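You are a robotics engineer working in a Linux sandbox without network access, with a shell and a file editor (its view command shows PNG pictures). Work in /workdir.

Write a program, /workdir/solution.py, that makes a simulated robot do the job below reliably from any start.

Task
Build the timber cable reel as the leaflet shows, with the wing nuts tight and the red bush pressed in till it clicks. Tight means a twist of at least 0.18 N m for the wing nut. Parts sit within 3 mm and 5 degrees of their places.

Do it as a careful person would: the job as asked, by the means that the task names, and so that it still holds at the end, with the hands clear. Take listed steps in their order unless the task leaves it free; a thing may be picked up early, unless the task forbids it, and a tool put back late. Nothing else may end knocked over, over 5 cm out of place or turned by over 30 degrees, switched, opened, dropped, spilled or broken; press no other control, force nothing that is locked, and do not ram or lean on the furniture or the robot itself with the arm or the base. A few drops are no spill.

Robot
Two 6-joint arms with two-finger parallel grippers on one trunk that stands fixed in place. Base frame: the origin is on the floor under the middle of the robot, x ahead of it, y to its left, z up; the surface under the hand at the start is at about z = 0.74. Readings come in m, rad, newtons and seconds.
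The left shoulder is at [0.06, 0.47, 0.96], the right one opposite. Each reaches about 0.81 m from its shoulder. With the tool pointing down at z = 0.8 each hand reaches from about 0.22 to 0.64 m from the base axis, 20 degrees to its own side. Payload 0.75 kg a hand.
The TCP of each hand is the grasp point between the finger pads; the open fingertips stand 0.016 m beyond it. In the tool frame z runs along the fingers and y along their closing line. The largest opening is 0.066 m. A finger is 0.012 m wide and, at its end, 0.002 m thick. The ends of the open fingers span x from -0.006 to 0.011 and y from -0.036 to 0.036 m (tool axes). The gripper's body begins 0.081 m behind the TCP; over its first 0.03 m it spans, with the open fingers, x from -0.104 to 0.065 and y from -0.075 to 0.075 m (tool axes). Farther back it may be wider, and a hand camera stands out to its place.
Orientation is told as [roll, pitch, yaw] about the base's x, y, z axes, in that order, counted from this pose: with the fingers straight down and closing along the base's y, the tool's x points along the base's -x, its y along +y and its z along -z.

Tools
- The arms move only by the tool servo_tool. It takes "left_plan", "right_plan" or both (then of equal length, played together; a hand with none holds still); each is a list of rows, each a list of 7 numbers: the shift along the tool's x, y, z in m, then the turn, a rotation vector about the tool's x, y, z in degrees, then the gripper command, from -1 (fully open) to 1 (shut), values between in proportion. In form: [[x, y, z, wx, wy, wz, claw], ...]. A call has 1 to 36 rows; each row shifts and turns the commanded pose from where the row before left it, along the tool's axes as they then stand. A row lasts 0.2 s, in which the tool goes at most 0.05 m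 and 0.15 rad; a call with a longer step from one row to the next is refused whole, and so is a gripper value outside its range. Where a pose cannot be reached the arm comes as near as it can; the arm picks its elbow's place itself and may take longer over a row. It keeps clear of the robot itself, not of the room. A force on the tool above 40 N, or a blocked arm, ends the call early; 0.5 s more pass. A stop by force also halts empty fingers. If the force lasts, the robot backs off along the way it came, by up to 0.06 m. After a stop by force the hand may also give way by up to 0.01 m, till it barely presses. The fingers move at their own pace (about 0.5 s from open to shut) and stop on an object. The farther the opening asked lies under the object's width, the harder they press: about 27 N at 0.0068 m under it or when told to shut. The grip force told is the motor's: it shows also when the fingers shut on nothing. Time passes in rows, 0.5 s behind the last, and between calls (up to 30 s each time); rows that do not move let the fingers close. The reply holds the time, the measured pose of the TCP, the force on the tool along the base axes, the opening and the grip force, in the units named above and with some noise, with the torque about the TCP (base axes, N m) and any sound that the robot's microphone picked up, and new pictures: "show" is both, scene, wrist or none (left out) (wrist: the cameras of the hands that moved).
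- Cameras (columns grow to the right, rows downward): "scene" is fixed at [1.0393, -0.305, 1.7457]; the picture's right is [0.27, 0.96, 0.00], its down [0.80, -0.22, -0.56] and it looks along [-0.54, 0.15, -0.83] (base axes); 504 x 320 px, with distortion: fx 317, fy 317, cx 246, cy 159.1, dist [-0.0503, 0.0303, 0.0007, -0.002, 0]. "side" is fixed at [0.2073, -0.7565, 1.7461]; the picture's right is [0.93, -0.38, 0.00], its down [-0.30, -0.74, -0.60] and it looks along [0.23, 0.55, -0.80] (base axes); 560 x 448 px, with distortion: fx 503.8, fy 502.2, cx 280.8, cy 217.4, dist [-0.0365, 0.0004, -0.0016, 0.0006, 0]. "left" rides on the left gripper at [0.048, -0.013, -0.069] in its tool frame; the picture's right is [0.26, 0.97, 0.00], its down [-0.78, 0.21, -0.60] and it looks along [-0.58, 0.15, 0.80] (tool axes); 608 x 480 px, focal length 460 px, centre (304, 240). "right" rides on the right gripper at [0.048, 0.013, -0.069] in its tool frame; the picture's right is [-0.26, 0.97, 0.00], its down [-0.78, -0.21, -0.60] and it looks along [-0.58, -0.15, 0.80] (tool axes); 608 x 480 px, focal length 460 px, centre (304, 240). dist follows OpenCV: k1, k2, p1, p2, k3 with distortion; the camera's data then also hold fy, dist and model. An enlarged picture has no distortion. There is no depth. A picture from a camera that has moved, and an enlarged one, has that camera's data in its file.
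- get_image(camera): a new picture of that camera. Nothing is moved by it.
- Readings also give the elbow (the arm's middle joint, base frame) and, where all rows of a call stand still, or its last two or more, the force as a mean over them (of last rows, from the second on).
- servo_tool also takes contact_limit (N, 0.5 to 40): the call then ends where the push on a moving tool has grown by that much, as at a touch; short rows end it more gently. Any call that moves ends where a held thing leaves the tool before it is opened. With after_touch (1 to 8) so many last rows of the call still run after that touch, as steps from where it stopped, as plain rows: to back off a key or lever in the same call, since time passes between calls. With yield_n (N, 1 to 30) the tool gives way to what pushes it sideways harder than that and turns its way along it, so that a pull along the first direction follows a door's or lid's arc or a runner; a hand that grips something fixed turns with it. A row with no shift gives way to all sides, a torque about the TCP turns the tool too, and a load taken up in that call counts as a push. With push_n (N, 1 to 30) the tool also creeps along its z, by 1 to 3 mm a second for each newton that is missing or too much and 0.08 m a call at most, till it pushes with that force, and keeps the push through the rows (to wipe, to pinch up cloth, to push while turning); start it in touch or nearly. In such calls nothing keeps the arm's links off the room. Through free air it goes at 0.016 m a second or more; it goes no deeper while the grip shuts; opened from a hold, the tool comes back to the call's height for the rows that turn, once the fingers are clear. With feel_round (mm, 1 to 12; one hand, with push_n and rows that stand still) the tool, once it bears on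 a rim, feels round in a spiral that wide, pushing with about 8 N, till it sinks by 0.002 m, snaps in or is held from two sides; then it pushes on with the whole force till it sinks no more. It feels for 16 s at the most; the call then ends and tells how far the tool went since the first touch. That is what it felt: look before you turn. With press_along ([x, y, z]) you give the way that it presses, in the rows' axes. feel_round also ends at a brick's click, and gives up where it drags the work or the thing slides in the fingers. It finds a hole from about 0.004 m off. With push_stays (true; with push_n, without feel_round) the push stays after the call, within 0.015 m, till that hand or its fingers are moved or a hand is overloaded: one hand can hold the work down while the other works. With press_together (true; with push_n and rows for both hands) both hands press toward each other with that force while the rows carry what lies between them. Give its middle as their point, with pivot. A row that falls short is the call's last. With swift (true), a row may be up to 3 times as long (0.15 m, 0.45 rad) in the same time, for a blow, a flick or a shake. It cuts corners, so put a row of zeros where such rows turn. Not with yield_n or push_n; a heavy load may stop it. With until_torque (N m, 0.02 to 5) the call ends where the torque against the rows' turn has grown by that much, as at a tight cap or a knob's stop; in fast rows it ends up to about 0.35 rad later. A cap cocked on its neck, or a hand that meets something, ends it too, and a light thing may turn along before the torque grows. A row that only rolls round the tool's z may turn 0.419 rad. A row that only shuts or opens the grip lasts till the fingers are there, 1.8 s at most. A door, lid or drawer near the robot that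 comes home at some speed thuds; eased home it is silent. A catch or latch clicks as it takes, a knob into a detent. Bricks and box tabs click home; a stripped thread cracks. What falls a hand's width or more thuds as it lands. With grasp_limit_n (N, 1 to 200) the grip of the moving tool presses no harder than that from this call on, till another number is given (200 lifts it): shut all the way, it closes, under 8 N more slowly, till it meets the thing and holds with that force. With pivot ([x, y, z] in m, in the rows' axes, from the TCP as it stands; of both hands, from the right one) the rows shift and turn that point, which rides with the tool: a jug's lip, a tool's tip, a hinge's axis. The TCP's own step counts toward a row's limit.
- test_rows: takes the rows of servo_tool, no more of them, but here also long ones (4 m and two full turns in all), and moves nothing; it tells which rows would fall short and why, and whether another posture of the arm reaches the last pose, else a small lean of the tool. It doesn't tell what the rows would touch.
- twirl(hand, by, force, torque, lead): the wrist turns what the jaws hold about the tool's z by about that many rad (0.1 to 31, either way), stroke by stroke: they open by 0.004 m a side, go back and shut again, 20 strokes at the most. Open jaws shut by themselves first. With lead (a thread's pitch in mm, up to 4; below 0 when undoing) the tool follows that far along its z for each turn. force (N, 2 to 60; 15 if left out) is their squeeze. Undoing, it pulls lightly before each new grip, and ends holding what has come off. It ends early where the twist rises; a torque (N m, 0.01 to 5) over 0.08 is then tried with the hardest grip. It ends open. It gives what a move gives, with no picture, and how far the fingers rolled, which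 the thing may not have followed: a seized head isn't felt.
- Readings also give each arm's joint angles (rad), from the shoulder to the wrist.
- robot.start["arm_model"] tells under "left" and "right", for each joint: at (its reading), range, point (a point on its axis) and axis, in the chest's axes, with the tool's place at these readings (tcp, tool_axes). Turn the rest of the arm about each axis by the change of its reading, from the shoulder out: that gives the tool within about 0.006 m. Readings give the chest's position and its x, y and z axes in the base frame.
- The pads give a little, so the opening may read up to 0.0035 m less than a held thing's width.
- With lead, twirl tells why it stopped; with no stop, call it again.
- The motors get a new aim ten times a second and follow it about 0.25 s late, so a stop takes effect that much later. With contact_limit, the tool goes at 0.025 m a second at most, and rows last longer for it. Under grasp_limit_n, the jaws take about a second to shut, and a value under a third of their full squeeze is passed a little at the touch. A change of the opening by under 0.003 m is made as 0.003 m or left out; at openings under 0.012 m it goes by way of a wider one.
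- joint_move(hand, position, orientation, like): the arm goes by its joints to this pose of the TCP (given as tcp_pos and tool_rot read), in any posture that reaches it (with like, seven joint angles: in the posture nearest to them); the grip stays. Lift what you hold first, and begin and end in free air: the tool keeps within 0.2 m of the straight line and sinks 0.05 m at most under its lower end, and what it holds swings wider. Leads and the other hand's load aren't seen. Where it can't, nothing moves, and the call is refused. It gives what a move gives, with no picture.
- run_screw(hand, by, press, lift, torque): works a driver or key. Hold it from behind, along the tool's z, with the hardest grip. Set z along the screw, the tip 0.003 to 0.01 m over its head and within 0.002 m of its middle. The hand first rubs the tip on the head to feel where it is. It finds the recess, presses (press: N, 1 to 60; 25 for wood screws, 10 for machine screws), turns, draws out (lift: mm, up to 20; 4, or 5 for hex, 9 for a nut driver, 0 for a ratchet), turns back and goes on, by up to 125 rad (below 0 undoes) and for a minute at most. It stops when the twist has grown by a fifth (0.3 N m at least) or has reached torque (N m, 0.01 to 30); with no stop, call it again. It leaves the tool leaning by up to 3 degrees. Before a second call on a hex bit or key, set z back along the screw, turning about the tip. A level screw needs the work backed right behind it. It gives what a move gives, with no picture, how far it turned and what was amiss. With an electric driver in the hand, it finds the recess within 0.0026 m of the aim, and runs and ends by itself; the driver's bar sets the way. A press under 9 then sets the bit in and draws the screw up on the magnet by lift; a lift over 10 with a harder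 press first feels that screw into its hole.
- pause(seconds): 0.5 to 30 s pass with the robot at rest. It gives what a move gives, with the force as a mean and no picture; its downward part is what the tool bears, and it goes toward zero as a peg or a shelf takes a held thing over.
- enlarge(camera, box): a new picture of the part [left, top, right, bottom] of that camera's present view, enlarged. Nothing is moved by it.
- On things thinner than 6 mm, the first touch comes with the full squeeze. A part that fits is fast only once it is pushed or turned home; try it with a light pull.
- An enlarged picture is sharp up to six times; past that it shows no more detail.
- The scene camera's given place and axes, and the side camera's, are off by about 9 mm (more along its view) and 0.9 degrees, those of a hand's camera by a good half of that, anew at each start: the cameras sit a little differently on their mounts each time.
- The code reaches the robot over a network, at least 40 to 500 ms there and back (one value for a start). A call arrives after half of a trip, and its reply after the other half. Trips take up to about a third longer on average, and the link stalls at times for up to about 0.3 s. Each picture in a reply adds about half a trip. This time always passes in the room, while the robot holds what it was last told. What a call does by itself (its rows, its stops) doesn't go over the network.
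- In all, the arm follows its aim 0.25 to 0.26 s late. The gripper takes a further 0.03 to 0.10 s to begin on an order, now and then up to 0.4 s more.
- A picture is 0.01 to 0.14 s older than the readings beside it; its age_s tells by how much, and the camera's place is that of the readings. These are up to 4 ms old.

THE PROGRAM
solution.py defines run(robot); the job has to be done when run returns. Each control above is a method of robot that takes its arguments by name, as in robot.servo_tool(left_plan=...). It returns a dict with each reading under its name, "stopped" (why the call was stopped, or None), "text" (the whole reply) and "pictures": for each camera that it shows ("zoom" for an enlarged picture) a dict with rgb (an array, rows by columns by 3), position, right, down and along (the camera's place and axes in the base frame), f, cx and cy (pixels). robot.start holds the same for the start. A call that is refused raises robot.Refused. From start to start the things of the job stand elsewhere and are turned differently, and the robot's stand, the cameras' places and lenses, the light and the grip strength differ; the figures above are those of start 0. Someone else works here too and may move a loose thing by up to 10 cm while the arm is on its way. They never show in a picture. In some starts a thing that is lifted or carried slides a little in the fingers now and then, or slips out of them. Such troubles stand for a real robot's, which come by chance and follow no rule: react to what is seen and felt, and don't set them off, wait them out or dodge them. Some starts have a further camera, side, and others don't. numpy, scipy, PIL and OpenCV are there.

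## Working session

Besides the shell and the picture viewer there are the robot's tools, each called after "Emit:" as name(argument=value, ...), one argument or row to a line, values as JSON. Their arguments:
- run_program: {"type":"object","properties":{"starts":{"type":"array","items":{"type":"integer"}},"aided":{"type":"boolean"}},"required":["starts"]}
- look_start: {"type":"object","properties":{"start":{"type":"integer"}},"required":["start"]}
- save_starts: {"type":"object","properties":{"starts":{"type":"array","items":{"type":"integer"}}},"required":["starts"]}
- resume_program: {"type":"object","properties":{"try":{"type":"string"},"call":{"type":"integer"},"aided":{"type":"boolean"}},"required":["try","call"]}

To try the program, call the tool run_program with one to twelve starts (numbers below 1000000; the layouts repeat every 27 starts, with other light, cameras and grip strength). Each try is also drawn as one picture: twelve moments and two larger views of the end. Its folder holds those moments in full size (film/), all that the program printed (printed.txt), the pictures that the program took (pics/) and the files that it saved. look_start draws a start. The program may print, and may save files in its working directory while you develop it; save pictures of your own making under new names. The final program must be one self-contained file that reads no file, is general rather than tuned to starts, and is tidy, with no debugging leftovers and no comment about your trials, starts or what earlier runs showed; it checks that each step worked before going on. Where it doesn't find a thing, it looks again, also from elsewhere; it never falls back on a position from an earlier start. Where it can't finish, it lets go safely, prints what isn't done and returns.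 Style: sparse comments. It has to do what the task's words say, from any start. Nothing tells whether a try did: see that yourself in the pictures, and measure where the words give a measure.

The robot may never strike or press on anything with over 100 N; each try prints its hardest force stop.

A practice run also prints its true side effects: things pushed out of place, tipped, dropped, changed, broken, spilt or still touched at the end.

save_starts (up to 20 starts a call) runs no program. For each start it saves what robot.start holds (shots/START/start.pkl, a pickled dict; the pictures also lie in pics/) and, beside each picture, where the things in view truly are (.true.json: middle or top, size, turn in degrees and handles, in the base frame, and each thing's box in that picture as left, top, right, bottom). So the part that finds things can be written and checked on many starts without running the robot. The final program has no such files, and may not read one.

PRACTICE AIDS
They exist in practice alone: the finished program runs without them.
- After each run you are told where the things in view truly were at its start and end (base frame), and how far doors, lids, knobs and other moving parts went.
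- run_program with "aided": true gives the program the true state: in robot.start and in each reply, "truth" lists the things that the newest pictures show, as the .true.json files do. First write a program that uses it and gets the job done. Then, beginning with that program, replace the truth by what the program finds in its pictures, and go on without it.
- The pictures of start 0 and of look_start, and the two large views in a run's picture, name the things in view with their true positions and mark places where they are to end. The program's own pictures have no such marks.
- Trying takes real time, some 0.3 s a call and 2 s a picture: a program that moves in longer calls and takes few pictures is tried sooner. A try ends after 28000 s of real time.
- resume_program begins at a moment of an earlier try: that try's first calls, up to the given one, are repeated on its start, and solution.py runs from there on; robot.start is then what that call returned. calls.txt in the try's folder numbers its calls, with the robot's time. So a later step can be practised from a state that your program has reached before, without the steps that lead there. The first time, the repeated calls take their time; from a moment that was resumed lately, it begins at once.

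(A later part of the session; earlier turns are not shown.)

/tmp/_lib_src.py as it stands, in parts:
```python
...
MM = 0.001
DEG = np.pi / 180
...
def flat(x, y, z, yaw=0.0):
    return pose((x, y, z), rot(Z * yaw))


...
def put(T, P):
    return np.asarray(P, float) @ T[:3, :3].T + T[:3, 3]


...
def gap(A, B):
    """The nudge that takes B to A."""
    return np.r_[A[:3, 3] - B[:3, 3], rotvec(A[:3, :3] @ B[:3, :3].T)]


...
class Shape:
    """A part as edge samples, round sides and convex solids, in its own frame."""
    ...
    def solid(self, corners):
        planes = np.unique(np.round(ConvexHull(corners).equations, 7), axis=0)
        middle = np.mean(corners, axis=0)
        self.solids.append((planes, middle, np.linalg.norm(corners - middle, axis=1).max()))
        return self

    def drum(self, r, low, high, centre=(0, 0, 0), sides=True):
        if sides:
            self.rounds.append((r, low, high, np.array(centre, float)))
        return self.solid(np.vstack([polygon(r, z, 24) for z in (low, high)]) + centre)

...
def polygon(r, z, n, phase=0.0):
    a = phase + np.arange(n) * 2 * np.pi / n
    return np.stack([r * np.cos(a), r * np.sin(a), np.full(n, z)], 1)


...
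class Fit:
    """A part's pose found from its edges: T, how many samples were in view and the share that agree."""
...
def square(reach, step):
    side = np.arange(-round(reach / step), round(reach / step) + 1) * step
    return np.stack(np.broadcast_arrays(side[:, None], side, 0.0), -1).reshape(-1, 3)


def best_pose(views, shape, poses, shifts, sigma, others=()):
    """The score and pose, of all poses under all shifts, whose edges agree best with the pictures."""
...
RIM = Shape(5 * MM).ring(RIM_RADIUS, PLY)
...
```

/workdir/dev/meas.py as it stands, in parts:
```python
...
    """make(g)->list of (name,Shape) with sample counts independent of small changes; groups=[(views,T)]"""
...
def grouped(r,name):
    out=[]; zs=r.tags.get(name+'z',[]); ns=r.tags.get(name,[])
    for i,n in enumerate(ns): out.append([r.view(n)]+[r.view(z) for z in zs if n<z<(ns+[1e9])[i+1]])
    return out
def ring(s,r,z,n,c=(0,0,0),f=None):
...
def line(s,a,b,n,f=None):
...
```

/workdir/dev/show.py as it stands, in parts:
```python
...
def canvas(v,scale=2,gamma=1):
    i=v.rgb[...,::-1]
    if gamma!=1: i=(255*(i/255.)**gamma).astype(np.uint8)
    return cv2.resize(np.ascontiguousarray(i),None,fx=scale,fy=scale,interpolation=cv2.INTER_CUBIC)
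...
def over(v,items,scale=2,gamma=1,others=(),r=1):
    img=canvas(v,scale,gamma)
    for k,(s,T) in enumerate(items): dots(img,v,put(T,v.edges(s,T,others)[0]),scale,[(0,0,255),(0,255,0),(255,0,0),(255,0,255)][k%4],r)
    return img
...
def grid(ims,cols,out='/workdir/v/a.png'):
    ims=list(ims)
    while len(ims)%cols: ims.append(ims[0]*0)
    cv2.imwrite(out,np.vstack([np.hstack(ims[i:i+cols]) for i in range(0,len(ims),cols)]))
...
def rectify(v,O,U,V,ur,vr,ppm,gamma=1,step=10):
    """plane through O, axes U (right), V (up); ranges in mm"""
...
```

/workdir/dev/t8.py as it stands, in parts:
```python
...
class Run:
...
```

```bash
cd /workdir && cat src/x_collect.py dev/lib.py dev/hook.py dev/show.py dev/t8.py dev/meas.py dev/m_low.py
```

```text
import sys,pickle; sys.path.insert(0,'/workdir/dev')
from hook import Logged
def run(robot):
    robot=Logged(robot)
    np.set_printoptions(precision=1,suppress=True,linewidth=170)
    log=open('dbg.txt','w'); tags={}
    def P(*a): print(*a,file=log,flush=True)
    def tag(n): tags.setdefault(n,[]).append(robot.n); pickle.dump((tags,[a.error for a in arms]),open('tags.pkl','wb'))
    T={}
    for t in robot.start['truth']: T.setdefault(t['name'],[]).append(t)
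    F=flat(*T['lower flange'][0]['centre'][:2],BENCH)
    R,L=arms=[Arm(robot,'right'),Arm(robot,'left')]
    cal=Calibration(arms)
    def park(a): a.travel(pose((.27,-.47*a.mirror,1.05),downward(0)),1.0)
    park(L)
    for a in arms:
        for k,q in enumerate(cal.stations(a,at(F)+Z*.03,8)):
            a.set_opening([.066,.066,.044,.026,.066,.013,.044,.066][k])
            a.follow(a.arc(a.q,q),rest=1,show='wrist'); v=a.look(); tag('cal')
            f=rough_lower(v,F,.05); P(a.side,round(f.share,2),gap(f.T,F)*1e3)
            if f.share>.65: cal.add(v,f.T); cal.solve(); F=cal.flange()
        a.doubt=21
        P(cal.misses())
        for x,y in((.36,.08),(.58,.08),(.58,.32),(.36,.32),(.36,.56),(.56,.56)):
            tg=np.array([x,-y*a.mirror,BENCH])
            for pitch in(0,.2,.4,.6):
                V=a.viewpoint(tg,downward(bearing(tg-a.base),pitch-.15),.42,150)
                if a.solve(V) is not None: a.travel(V,rest=1,show='wrist'); tag('survey'); break
        park(a)
    def zoom(a,v,p,half):
        u=v.project(np.array(p)); h=np.array([half*608/480,half]); u=np.clip(u,h,[608,480]-h)
        robot.enlarge(camera=a.side,box=[int(b) for b in np.r_[u-h,u+h]])
    def close(a,name,p,dist,half,n=3,zs=(),floor=.9):
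        p=np.array(p); done=[]
        for yaw in(0,1.3,-1.3,.7,-.7,2,-2):
            for pitch in((.35,0,.6,-.2) if len(done)%2 else (-.2,0,.35,.6)):
                V=a.viewpoint(p,downward(bearing(p-a.base)+yaw,pitch),dist,130)
                if a.solve(V) is not None and V[2,3]>floor and V[0,3]<p[0]+.03:
                    a.travel(V,.95); e=[gap(V,a.tool)]
                    for _ in range(4): e.append(a.settle(V,tries=1))
                    P(name,' '.join('(%.1f %.1f %.1f|%.0f)'%(*(d[:3]*1e3),norm(d[3:])*1e3) for d in e))
                    v=a.look(); tag(name); done.append(1)
                    if half: zoom(a,v,p,half); tag(name+'z')
                    for z in zs: zoom(a,v,z,60); tag(name+'z')
                    break
            if len(done)==n: break
    close(R,'flange',put(F,(0,0,PLY)),.26,60,3,[put(F,(-.06,-.04,PLY)),put(F,RODS[2]+Z*.115)],.92)
    close(R,'tube',np.array(T['spindle tube'][0]['centre'])+Z*.02,.22,0,3,floor=.89)
    U=np.array(T['upper flange'][0]['centre'])
    close(R,'upper',U,.26,120,3)
    red=[]
    v=View(robot.start['pictures']['scene']); n,lab,st,cen=cv2.connectedComponentsWithStats(v.hue('red').astype(np.uint8))
    red=[v.on_level(c,.755) for c,s in zip(cen[1:],st[1:]) if 10<s[4]<400]; red=[p for p in red if .25<p[0]<.62 and -.7<p[1]<0]
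    if red: close(R,'bush',red[0],.2,0,1,floor=.86)
    if red:
        v=R.look(); m=v.hue('red'); ys,xs=np.nonzero(m)
        if len(xs):
            p=v.on_level([np.median(xs),np.median(ys)],.755)
            for pitch in(.9,.75,.6):
                V=R.viewpoint(p,downward(bearing(p-R.base),pitch),.22,200)
                if R.solve(V) is not None: R.travel(V,.93); v=R.look(); tag('bush'); zoom(R,v,p,70); tag('bushz'); break
    park(R)
    S=np.array([t['centre'] for t in T['stave']]); s0=S[np.argmin(S[:,0]+S[:,1])]
    close(L,'stave',s0+(0,.052,.04),.2,120,3,floor=.89)
    W=np.array(T['thick washer'][0]['centre'])
    close(L,'washer',W,.2,60,2,floor=.87)
    if 'wing nut' in T: close(L,'nut',T['wing nut'][0]['centre'],.2,60,3,floor=.87)
    park(L)
    # hand sees hand
    H=np.array([.36,-.05,1.0]); L.travel(L.viewpoint(H+Z*.06,downward(bearing(H-L.base),.95),.34,170))
    for yaw in(-1.1,-.3,.5,1.3,2.1):
        R.travel(pose(H,downward(bearing(H-R.base)+yaw))); L.look(); tag('hand')
    park(L)
    # drag
    k=int(np.argmin([norm(put(F,r)-R.base) for r in RODS])); rod=put(F,RODS[k]+Z*.08); b=bearing(rod-R.base)
    G=next(G for G in(pose(rod,downward(b,p)) for p in(0,.2,.4,.6)) if R.solve(moved(G,Z*.08)) is not None)
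    R.set_opening(.04); R.travel(moved(G,Z*.08),.97); R.glide(G); P('rod',R.settle(G)*1e3); R.look(); tag('rod')
    R.set_opening(0); R.send([np.zeros(6)]); P(R.reply['text']); R.look(); tag('rod')
    G2=moved(G,-heading(b)*.06); R.glide(G2,.01); P('drag',gap(G2,R.tool)*1e3,R.reply['text']); R.look(); tag('rod')
    R.set_opening(.04); R.send([np.zeros(6)]); R.glide(moved(G2,Z*.09)); R.look(); tag('rod')
    park(R)
import glob
_src=''.join(open(f).read()+'\n' for f in sorted(glob.glob('/workdir/src/[a-w]_*.py')))
open('/tmp/_lib_src.py','w').write(_src)
exec(compile(_src,'/tmp/_lib_src.py','exec'))
from hook import load,pic
import pickle,sys
np.set_printoptions(precision=2,suppress=True,linewidth=170)
class Fake:
    def __init__(s,start): s.start=start
import pickle, time
class Logged:
    """Wraps the robot and logs every call."""
    def __init__(s, robot, n0=0):
        s._r=robot; s.start=robot.start; s.Refused=robot.Refused; s.n=n0; s._f=open('log.pkl','wb'); s.t0=time.time(); s.npic=0
        s._dump('start',{},robot.start)
    def _dump(s,name,k,r):
        q={a:b for a,b in r.items() if a!='pictures'}
        q['pictures']={c:{a:b for a,b in p.items() if a!='rgb'} for c,p in r.get('pictures',{}).items()}
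        for c in q['pictures']: q['pictures'][c]['sum']=int(r['pictures'][c]['rgb'][::7,::7].sum()); s.npic+=1
        pickle.dump((s.n,name,k,q),s._f); s._f.flush()
    def __getattr__(s,name):
        f=getattr(s._r,name)
        def g(**k):
            r=f(**k); s.n+=1; s._dump(name,k,r); return r
        return g
def load(run, pics=True):
    import glob, cv2, os, json, numpy as np
    d=run if '/' in run else '/workdir/runs/'+run
    L=[]
    with open(d+'/log.pkl','rb') as f:
        while True:
            try: L.append(pickle.load(f))
            except EOFError: break
    files={}
    for j in sorted(glob.glob(d+'/pics/*.json'),key=lambda x:int(os.path.basename(x).split('_')[0])):
        if j.endswith('true.json'): continue
        files.setdefault(os.path.basename(j).split('_')[1][:-5],[]).append((j[:-5]+'.png',json.load(open(j))))
    for n,name,k,r in L:
        for c,p in r['pictures'].items():
            fl=files.get(c,[])
            for i,(fn,js) in enumerate(fl):
                if np.allclose(js['position'],p['position'],atol=1e-6) and abs(js['cx']-p['cx'])<.06 and abs(js.get('age_s',0)-p.get('age_s',0))<1e-6:
                    p['file']=fn; del fl[:i+1]; break
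    return L
def pic(p):
    import cv2
    q=dict(p); q['rgb']=cv2.imread(p['file'])[...,::-1].copy(); return q
from lib import *
def canvas(v,scale=2,gamma=1):
    i=v.rgb[...,::-1]
    if gamma!=1: i=(255*(i/255.)**gamma).astype(np.uint8)
    return cv2.resize(np.ascontiguousarray(i),None,fx=scale,fy=scale,interpolation=cv2.INTER_CUBIC)
def dots(img,v,P,scale=2,col=(0,0,255),r=1):
    for u in v.project(P):
        if np.all(np.abs(u)<3000): cv2.circle(img,tuple(int(x) for x in np.round(((u+.5)*scale-.5)*16)),int(16*r),col,-1,cv2.LINE_AA,4)
    return img
def over(v,items,scale=2,gamma=1,others=(),r=1):
    img=canvas(v,scale,gamma)
    for k,(s,T) in enumerate(items): dots(img,v,put(T,v.edges(s,T,others)[0]),scale,[(0,0,255),(0,255,0),(255,0,0),(255,0,255)][k%4],r)
    return img
def crop(img,v,P,half,scale):
    u=((v.project(np.array(P))+.5)*scale).astype(int); h=int(half*scale)
    img=cv2.copyMakeBorder(img,h,h,h,h,cv2.BORDER_CONSTANT); u=np.clip(u,0,[img.shape[1]-2*h,img.shape[0]-2*h])
    return img[u[1]:u[1]+2*h,u[0]:u[0]+2*h].copy()
def grid(ims,cols,out='/workdir/v/a.png'):
    ims=list(ims)
    while len(ims)%cols: ims.append(ims[0]*0)
    cv2.imwrite(out,np.vstack([np.hstack(ims[i:i+cols]) for i in range(0,len(ims),cols)]))
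def truth(r):
    T={}
    for t in r['truth']: T.setdefault(t['name'],[]).append(t)
    return T
def rectify(v,O,U,V,ur,vr,ppm,gamma=1,step=10):
    """plane through O, axes U (right), V (up); ranges in mm"""
    us=np.arange(ur[0],ur[1],1/ppm); vs=np.arange(vr[1],vr[0],-1/ppm)
    P=O+us[None,:,None]*U*MM+vs[:,None,None]*V*MM
    uv=v.project(P).astype(np.float32); i=cv2.remap(canvas(v,1,gamma),uv[...,0],uv[...,1],cv2.INTER_CUBIC)
    o=i.copy()
    if step:
      for a in np.arange(np.ceil(ur[0]/step)*step,ur[1],step):
        x=int(round((a-ur[0])*ppm)); cv2.line(o,(x,0),(x,len(vs)),(0,255,0) if a else (0,0,255),1); cv2.putText(i,'%d'%a,(x+1,10),0,.33,(0,255,255),1);cv2.putText(o,'%d'%a,(x+1,10),0,.33,(0,255,255),1)
      for a in np.arange(np.ceil(vr[0]/step)*step,vr[1],step):
        y=int(round((vr[1]-a)*ppm)); cv2.line(o,(0,y),(len(us),y),(0,255,0) if a else (0,0,255),1); cv2.putText(i,'%d'%a,(0,y-1),0,.33,(0,255,255),1);cv2.putText(o,'%d'%a,(0,y-1),0,.33,(0,255,255),1)
    return cv2.addWeighted(i,.65,o,.35,0)
from show import *
class Run:
    def __init__(s,run):
        s.L=load(run); s.R={n:r for n,_,_,r in s.L}; s.K={n:k for n,_,k,_ in s.L}
        s.tags,err=pickle.load(open(f'/workdir/runs/{run}/tags.pkl','rb')); s.start=s.L[0][3]
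        s.arms={k:Arm(Fake(s.start),k) for k in('right','left')}
        for a,e in zip(s.arms.values(),err): a.error=e; a.doubt=11
        s.T=truth(s.start)
    def view(s,n):
        r=s.R[n]; c=next(iter(r['pictures'])); side=s.K[n]['camera'] if c=='zoom' else c
        a=s.arms[side]; m=n
        while side+'_tcp_pos' not in s.R[m]: m-=1
        a.read(s.R[m]); return View(pic(r['pictures'][c]),a)
    def views(s,t): return [s.view(n) for n in s.tags.get(t,[])]
from t8 import *
def refine(make,g,groups,spread,reaches=(4,3,2,2,1.5),fixed=(),others=(),verbose=True,perview=False):
    """make(g)->list of (name,Shape) with sample counts independent of small changes; groups=[(views,T)]"""
    keys=[k for k in g if k not in fixed]; g=dict(g); Ts=[T for _,T in groups]; sp=np.array(spread)
    for reach in reaches:
        if not perview: S=make(g); Sd=[make({**g,k:g[k]+1e-3}) for k in keys]
        rows=[];ms=[];ws=[]
        for gi,(views,_) in enumerate(groups):
            T=Ts[gi]
            for v in views:
                eye=put(inv(T),v.eye)
                if perview: S=make(g,v); Sd=[make({**g,k:g[k]+1e-3},v) for k in keys]
                def allp(s):
                    h=s.solids; s.solids=[]; r=s.edges(eye); s.solids=h; return r
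                P,D=allp(S); ok=~S.hides(eye,P,-.15*MM)&v.shows(put(T,P),others)
                if ok.sum()<3: continue
                uv,n=v.across(put(T,P[ok]),D[ok]@T[:3,:3].T); z=v.f/460; o,s=v.search(uv,n,reach*max(1,z*.7))
                J,m=Fit.linearise(T,v,P[ok],uv+o[:,None]*n,n)
                A=np.zeros((len(m),len(keys)+6*len(groups))); A[:,len(keys)+6*gi:][:,:6]=J
                for k,sd in enumerate(Sd):
                    Q=allp(sd)[0]
                    if len(Q)==len(P): A[:,k]=((v.project(put(T,Q[ok]))-uv)*n).sum(1)/1e-3
                rows.append(A);ms.append(m);ws.append(s**4/(s**4+.15**4))
        A=np.vstack(rows);m=np.concatenate(ms);w0=np.concatenate(ws); d=np.zeros(A.shape[1])
        Pm=np.diag(np.r_[np.full(len(keys),1/2.**2),np.tile(1/sp**2,len(groups))]); off=np.r_[np.zeros(len(keys)),np.concatenate([gap(groups[i][1],Ts[i]) for i in range(len(Ts))])]
        for sc in(reach,reach/2,reach/3,.6):
            w=w0/(1+((m-A@d)/sc)**2)**2; H=A.T@(A*w[:,None])+Pm; d=np.linalg.solve(H,A.T@(w*m)+Pm@off)
        for k,x in zip(keys,d): g[k]+=x
        Ts=[nudge(T,d[len(keys)+6*i:][:6]) for i,T in enumerate(Ts)]
    sd=np.sqrt(np.diag(np.linalg.inv(H)))
    if verbose: print(' '.join('%s=%.2f(%.2f)'%(k,g[k],s) for k,s in zip(keys,sd)),'med',np.median(abs(m-A@d)).round(2))
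    return g,Ts
def grouped(r,name):
    out=[]; zs=r.tags.get(name+'z',[]); ns=r.tags.get(name,[])
    for i,n in enumerate(ns): out.append([r.view(n)]+[r.view(z) for z in zs if n<z<(ns+[1e9])[i+1]])
    return out
def ring(s,r,z,n,c=(0,0,0),f=None):
    p=polygon(r*MM,z*MM,n); return s.add(p+c,unit(np.cross(Z,p)),f)
def line(s,a,b,n,f=None):
    a,b=np.array(a)*MM,np.array(b)*MM; return s.add(a+(b-a)*((np.arange(n)+.5)/n)[:,None],np.tile(unit(b-a),(n,1)),f)
def loop(s,c,n,f=None):
    for a,b in zip(c,np.roll(c,-1,0)): line(s,a,b,n,f)
from meas import *
def make(g):
    s=Shape(5*MM); c=1/np.cos(np.pi/8)
    ring(s,120,16,200); ring(s,120,16-g['ply'],200,f=(1,-.15))
    ring(s,g['g1'],16,200); ring(s,g['g0'],16-g['gc'],200,f=(-1,.7)); ring(s,g['g0'],16-g['gd'],200,f=(-1,-.15))
    loop(s,polygon(g['a1']*c,16,8),20); loop(s,polygon(g['a0']*c,16-g['gc'],8),20,(1,.7)); loop(s,polygon(g['a0']*c,16-g['gd'],8),20,(1,-.15))
    ring(s,g['s1'],16,60); ring(s,g['s0'],16-g['sc'],60,f=(-1,.7)); ring(s,g['s0'],16-g['sd'],60,f=(-1,-.1)); ring(s,g['sb'],16-g['sd'],60,f=(-1,0))
    for rod in polygon(g['rr']*MM,0,4,np.pi/4):
        ring(s,g['rt'],g['zt'],20,rod); s.drum(g['r']*MM,.100,.122,rod); s.drum(.0039,.016,.1,rod,False); ring(s,g['r'],g['zth'],16,rod,(1,-.1)); ring(s,g['r'],g['zt']-g['tl'],16,rod,(1,.3))
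    return s
g=dict(ply=16,g1=83.1,g0=81.3,gc=2,gd=8,a1=62,a0=63.7,s1=14.5,s0=13.3,sc=1.5,sd=8,sb=10,rr=55.6,rt=3,zt=126,r=4,zth=100,tl=2)
groups=[]
for run in('008_start4','008_start0','008_start15','008_start22'):
    r=Run(run); t=r.T['lower flange'][0]; F=flat(*t['centre'][:2],.74,t['yaw']*DEG)
    for vs in grouped(r,'flange')+[[v] for v in r.views('cal')]:
        f=rough_lower(vs[0],F,.02)
        if f.share>.6: groups.append((vs,f.T))
print(len(groups))
g,Ts=refine(make,g,groups,[.01]*6,(2,2,1.5,1.5,1.5))
print([round(np.mean(Fit(vs[:1],make(g),T,[.01]*6,(2,)).share),2) for (vs,_),T in zip(groups,Ts)])
grid([over(v,[(make(g),Ts[0])],1,r=1.3) for v in groups[0][0][1:]],3)
```

View /workdir/start0/pics/000_side.png

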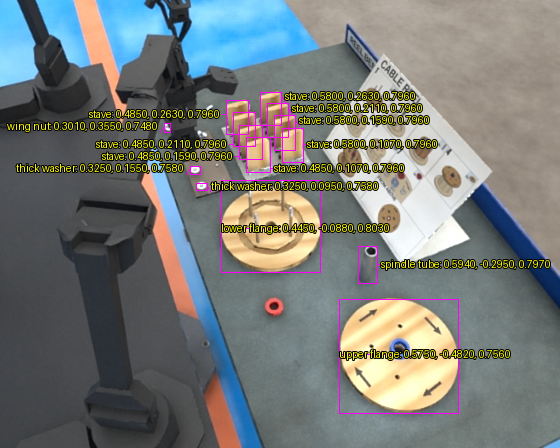

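```bash
cd /workdir/dev && cat > v1.py <<'E'
from meas import *
name=sys.argv[1]; runs=sys.argv[2].split(',')
ims=[]
for run in runs:
    r=Run('008_start'+run)
    print(run,{k:len(v) for k,v in r.tags.items()})
    for g in grouped(r,name):
        for v in g: ims.append(cv2.resize(canvas(v,1),(608,480)))
grid(ims[:int(sys.argv[3]) if len(sys.argv)>3 else 6],int(sys.argv[4]) if len(sys.argv)>4 else 2)
E
python3 v1.py stave 4 6 2
```

```text
4 {'cal': 16, 'survey': 12, 'flange': 3, 'flangez': 9, 'tube': 3, 'upper': 3, 'upperz': 3, 'stave': 3, 'stavez': 3, 'washer': 2, 'washerz': 2, 'hand': 5, 'rod': 4}
```

View /workdir/v/a.png

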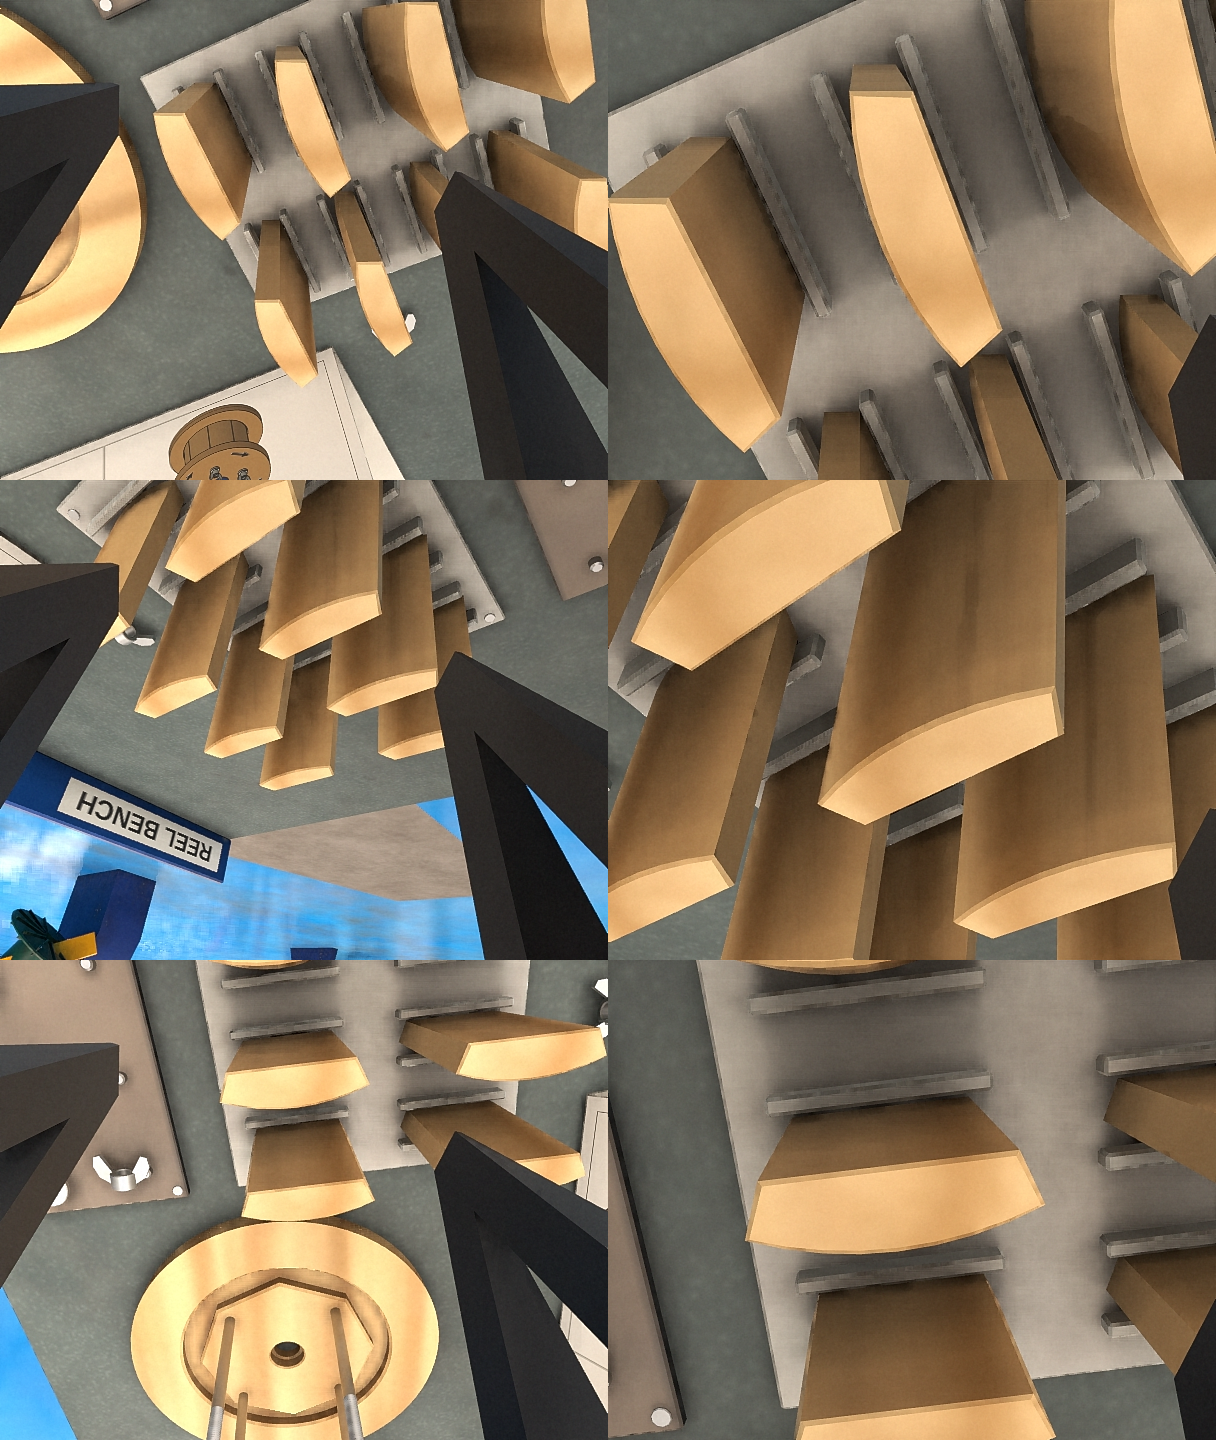

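```bash
cd /workdir/dev && cat > m_stave.py <<'E'
from meas import *
def prof(g,c,z,n=9):
    R=g['R']-c; wo=g['wo']-c*1.2; a=np.linspace(-1,1,n)*np.arcsin(wo/R)
    out=np.stack([R*np.cos(a)-g['R']+g['t']/2,R*np.sin(a),np.full(n,z)],1)
    wi=g['wi']-c*.67
    return np.vstack([out,[[-g['t']/2+c,wi,z],[-g['t']/2+c,-wi,z]]])
def make(g):
    s=Shape(5*MM)
    top=prof(g,g['c'],100); sh=prof(g,0,100-g['ch']); ft=prof(g,0,g['f'])
    for P,f in((top,None),(sh,None)):
        for i in range(8): line(s,P[i],P[i+1],4,f)
        line(s,P[8],P[9],8,f); line(s,P[9],P[10],24,f); line(s,P[10],P[0],8,f)
    for i in(0,8,9,10): line(s,ft[i]+(0,0,12),sh[i],20)
    s.solid(np.vstack([top,sh,ft])*MM)
    return s
g=dict(R=80,t=16,wo=30,wi=26,c=.7,ch=2,f=2)
groups=[]; allo=[]
for run in('008_start4','008_start15','008_start22','008_start0'):
    r=Run(run); S=np.array([t['centre'] for t in r.T['stave']]); s0=S[np.argmin(S[:,0]+S[:,1])]
    for vs in grouped(r,'stave'):
        T=flat(s0[0],s0[1]+.052,.746,-np.pi/2)
        sh=np.vstack([square(.008,.001)+Z*z for z in(-.004,0,.004)])
        sc,T2=best_pose(vs[:1],make(g),[T],sh,1.5)
        f=Fit(vs[:1],make(g),T2,[.003]*3+[.02]*3,(4,3,2))
        print(run,round(sc,2),round(f.share,2),gap(f.T,T)*1e3)
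        if f.share>.5 and len(vs)>1: groups.append((vs,f.T))
g,Ts=refine(make,g,groups,[.002]*3+[.02]*3,(3,2,2,1.5,1.5,1.5),fixed=('f',))
grid([over(groups[i][0][1],[(make(g),Ts[i])],1,r=1) for i in range(4)],2)
E
python3 m_stave.py
```

```text
008_start4 0.6 0.69 [-4.64  2.92  5.14  9.13  2.32  3.71]
008_start4 0.64 0.89 [-4.63  2.95  2.68  7.26  3.96  4.43]
008_start4 0.59 0.58 [-4.07  1.04  2.78 -7.04  1.1  -8.53]
008_start15 0.59 0.67 [ 4.53 -1.93  2.27 -6.9  -9.03  6.54]
008_start15 0.6 0.87 [ 3.65 -0.44  3.2   5.64 -4.72  5.9 ]
008_start15 0.6 0.82 [ 4.14 -0.49  2.32 10.23 -2.39  7.88]
008_start22 0.63 0.59 [-3.39  0.92  3.85 12.42 13.98 -7.56]
008_start22 0.61 0.86 [-2.15 -0.47  2.6  13.97  4.98 -0.73]
008_start22 0.61 0.57 [ -1.85  -0.05   2.6  -17.16   1.97   4.48]
008_start0 0.48 0.63 [-9.24  4.41  8.34  4.34 10.18 13.04]
008_start0 0.62 0.85 [-9.83  4.84  0.04  5.06  3.34 -2.48]
008_start0 0.57 0.67 [ -8.79   3.79   5.89 -13.75   0.16  10.26]
R=82.50(0.51) t=16.19(0.06) wo=29.89(0.10) wi=25.70(0.08) c=0.58(0.02) ch=1.61(0.04) med 0.31
```

View /workdir/v/a.png

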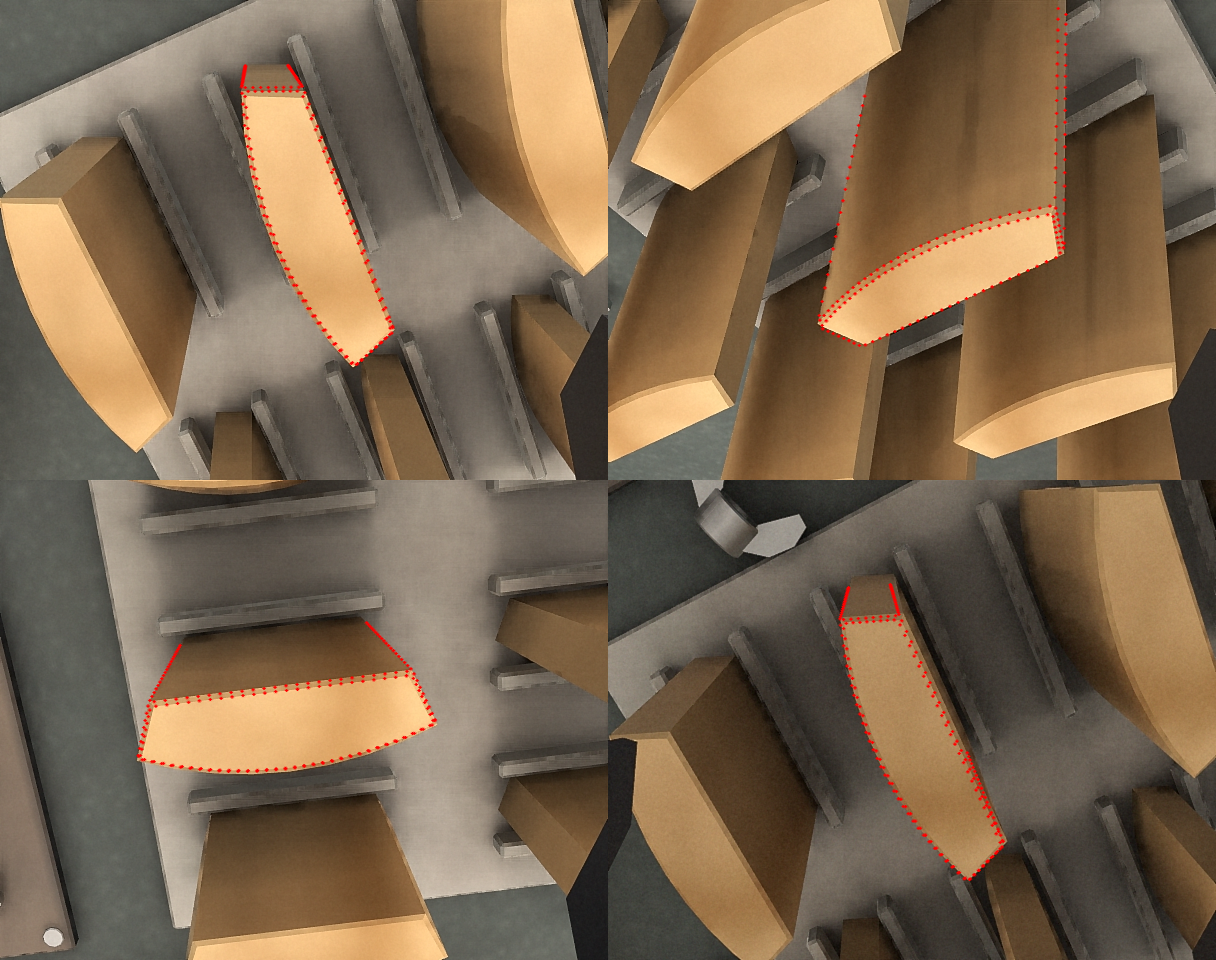

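```bash
cd /workdir/dev && cat >> m_stave.py <<'E'
g=dict(R=80.5,t=16,wo=30,wi=25.9,c=.9,ch=1.5,f=2)
g,Ts=refine(make,g,[(vs,T) for (vs,_),T in zip(groups,Ts)],[.002]*3+[.02]*3,(2,1.5,1.5,1,1),fixed=('f',))
ims=[]
for i in(0,2,3,5):
    T=Ts[i]; ims.append(rectify(groups[i][0][1],put(T,(0,0,.1)),T[:3,1],T[:3,0],(-36,36),(-13,13),16,step=5))
grid(ims,1)
E
python3 m_stave.py | tail -1
```

```text
R=82.23(0.51) t=16.20(0.06) wo=29.90(0.10) wi=25.67(0.08) c=0.57(0.02) ch=1.61(0.04) med 0.29
```

View /workdir/v/a.png

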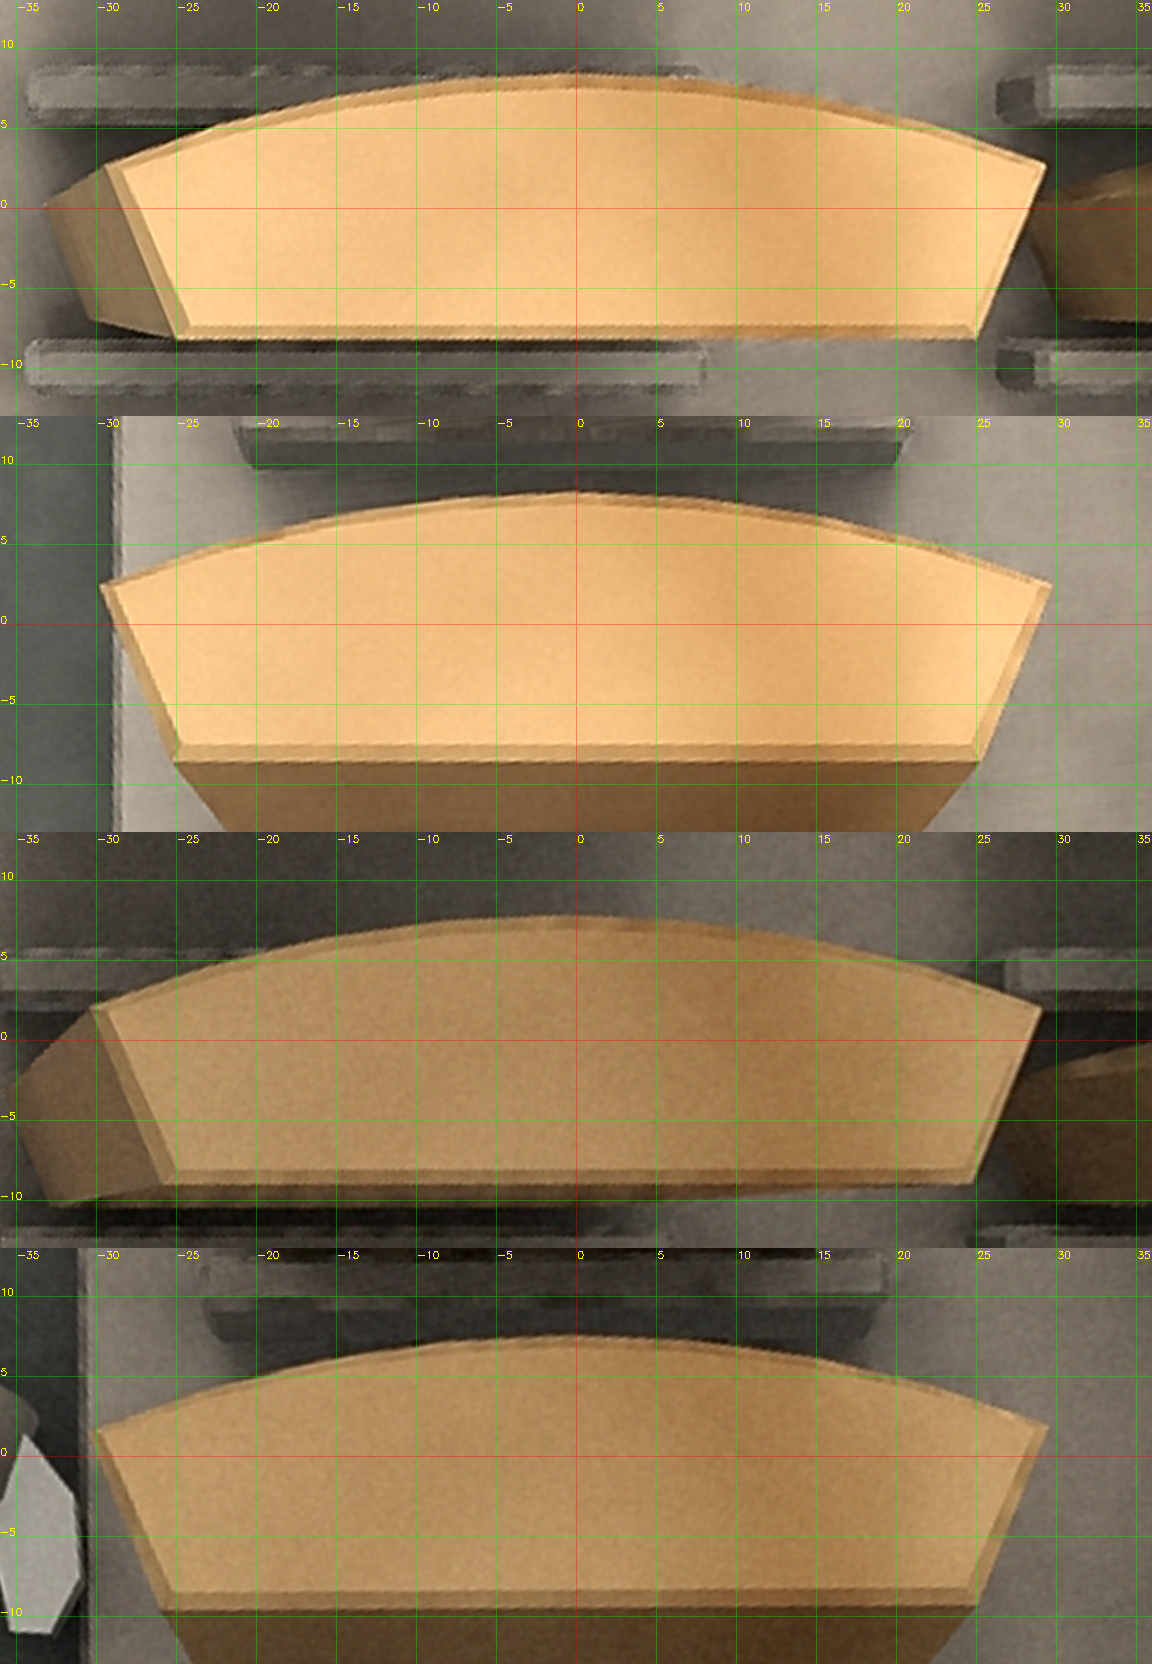

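```bash
cd /workdir/dev && python3 v1.py upper 15 6 2
```

```text
15 {'cal': 16, 'survey': 12, 'flange': 3, 'flangez': 9, 'tube': 3, 'upper': 3, 'upperz': 3, 'bush': 1, 'stave': 3, 'stavez': 3, 'washer': 2, 'washerz': 2, 'hand': 5, 'rod': 4}
```

View /workdir/v/a.png

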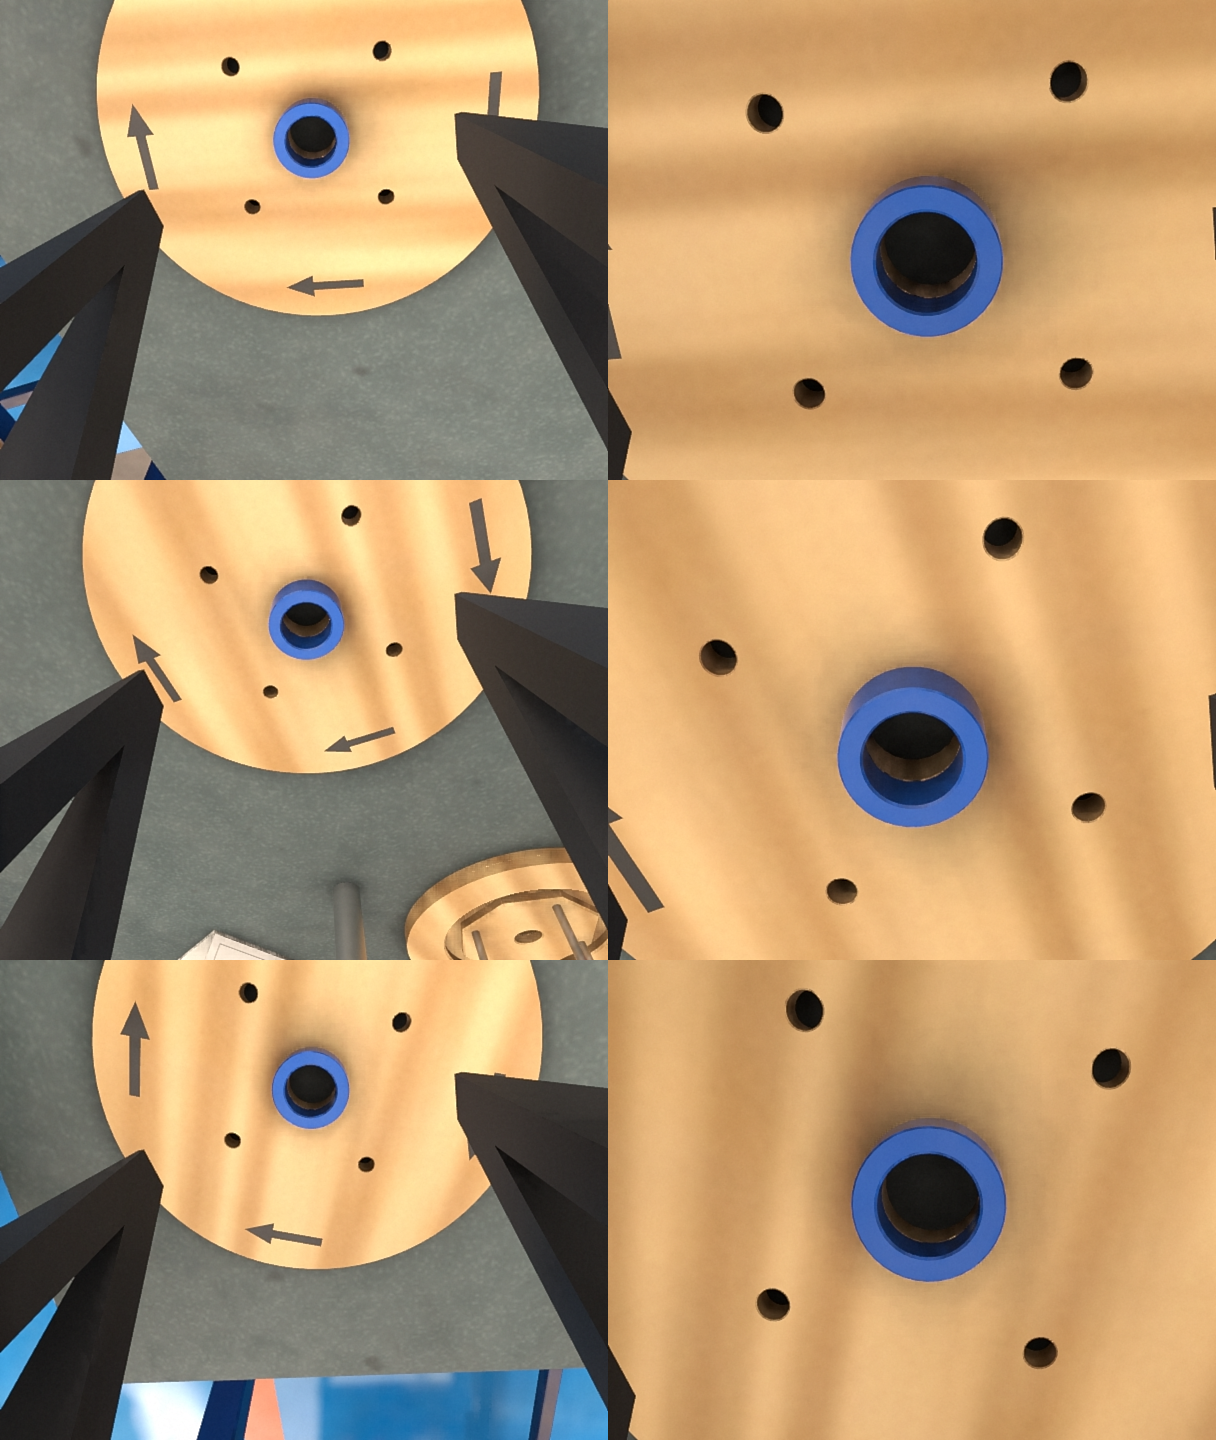

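```bash
cd /workdir/dev && cat > m_up.py <<'E'
from meas import *
def make(g):
    s=Shape(5*MM)
    ring(s,120.25,16,200)
    ring(s,g['ho'],16+g['hh'],60); ring(s,g['hi'],16+g['hh'],60); ring(s,g['ho'],16,60,f=(1,-.1))
    s.drum(g['ho']*MM,.016,(15.5+g['hh'])*MM,sides=False)
    for rod in polygon(g['rr']*MM,0,4,np.pi/4): ring(s,g['r'],16,24,rod)
    return s
g=dict(ho=19,hi=13,hh=16,rr=56,r=4.7)
groups=[]
for run in('008_start4','008_start15','008_start22','008_start0'):
    r=Run(run); t=r.T['upper flange'][0]; print(t)
    for vs in grouped(r,'upper'):
        T=flat(*t['centre'][:2],.74,t['yaw']*DEG)
        sc,T2=best_pose(vs[:1],RIM,[T],square(.03,.003),4)
        T2=Fit(vs[:1],RIM,T2,[.01]*3+[.02]*3,(10,6,3)).T
        sc,T2=best_pose(vs[:1],make(g),[T2@flat(0,0,0,a*DEG) for a in range(-45,45,2)],square(0,1),1.5)
        f=Fit(vs[:1],make(g),T2,[.003]*3+[.02]*3,(6,4,3,2))
        print(run,round(sc,2),round(f.share,2),gap(f.T,T)*1e3)
        if f.share>.5 and len(vs)>1: groups.append((vs,f.T))
g,Ts=refine(make,g,groups,[.002]*3+[.02]*3,(4,3,2,2,1.5,1.5,1.5))
T=Ts[3]
a=rectify(groups[3][0][0],put(T,(0,0,.016)),T[:3,0],T[:3,1],(-125,125),(-125,125),3,step=20)
T=Ts[7]
b=rectify(groups[7][0][0],put(T,(0,0,.016)),T[:3,0],T[:3,1],(-125,125),(-125,125),3,step=20)
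grid([a,b],2)
E
python3 m_up.py
```

```text
{'name': 'upper flange', 'centre': [0.431, -0.45, 0.756], 'size': [0.24, 0.24, 0.032], 'yaw': 88.0, 'tilt': 0, 'foot_top_z': [0.74, 0.772]}
008_start4 0.74 0.79 [-0.49  1.69 -1.32 -2.11 -0.83 15.85]
008_start4 0.7 0.79 [-0.73  2.48 -1.12  4.24 -2.48 14.27]
008_start4 0.72 0.72 [-0.68  1.78 -0.97  2.05  0.51 15.75]
{'name': 'upper flange', 'centre': [0.414, -0.513, 0.756], 'size': [0.24, 0.24, 0.032], 'yaw': -106.0, 'tilt': 0, 'foot_top_z': [0.74, 0.772]}
008_start15 0.71 0.76 [ 3.89  2.81 -0.22  0.03 -1.27  5.53]
008_start15 0.71 0.74 [ 3.36  3.12 -0.24  2.38 -6.38  4.55]
008_start15 0.73 0.74 [ 4.68  1.45 -0.12  0.34  1.11  5.42]
{'name': 'upper flange', 'centre': [0.403, -0.486, 0.756], 'size': [0.24, 0.24, 0.032], 'yaw': 87.0, 'tilt': 0, 'foot_top_z': [0.74, 0.772]}
008_start22 0.74 0.68 [  1.09   0.52  -2.64  12.23  -0.9  -14.33]
008_start22 0.72 0.72 [ 1.82  0.28 -2.77 13.87  2.74 -6.2 ]
008_start22 0.75 0.65 [  1.09   1.31  -2.52   1.53  -0.59 -15.29]
{'name': 'upper flange', 'centre': [0.575, -0.482, 0.756], 'size': [0.24, 0.24, 0.032], 'yaw': -167.0, 'tilt': 0, 'foot_top_z': [0.74, 0.772]}
008_start0 0.73 0.71 [-1.19  4.62 -1.17 -1.87 -5.72  9.58]
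008_start0 0.71 0.77 [-1.    4.94 -1.38  3.37 -4.23  1.24]
008_start0 0.71 0.76 [-1.49  4.31 -1.01 -3.84 -0.27  4.5 ]
ho=19.94(0.01) hi=13.25(0.01) hh=15.41(0.06) rr=56.01(0.02) r=4.61(0.01) med 0.16
```

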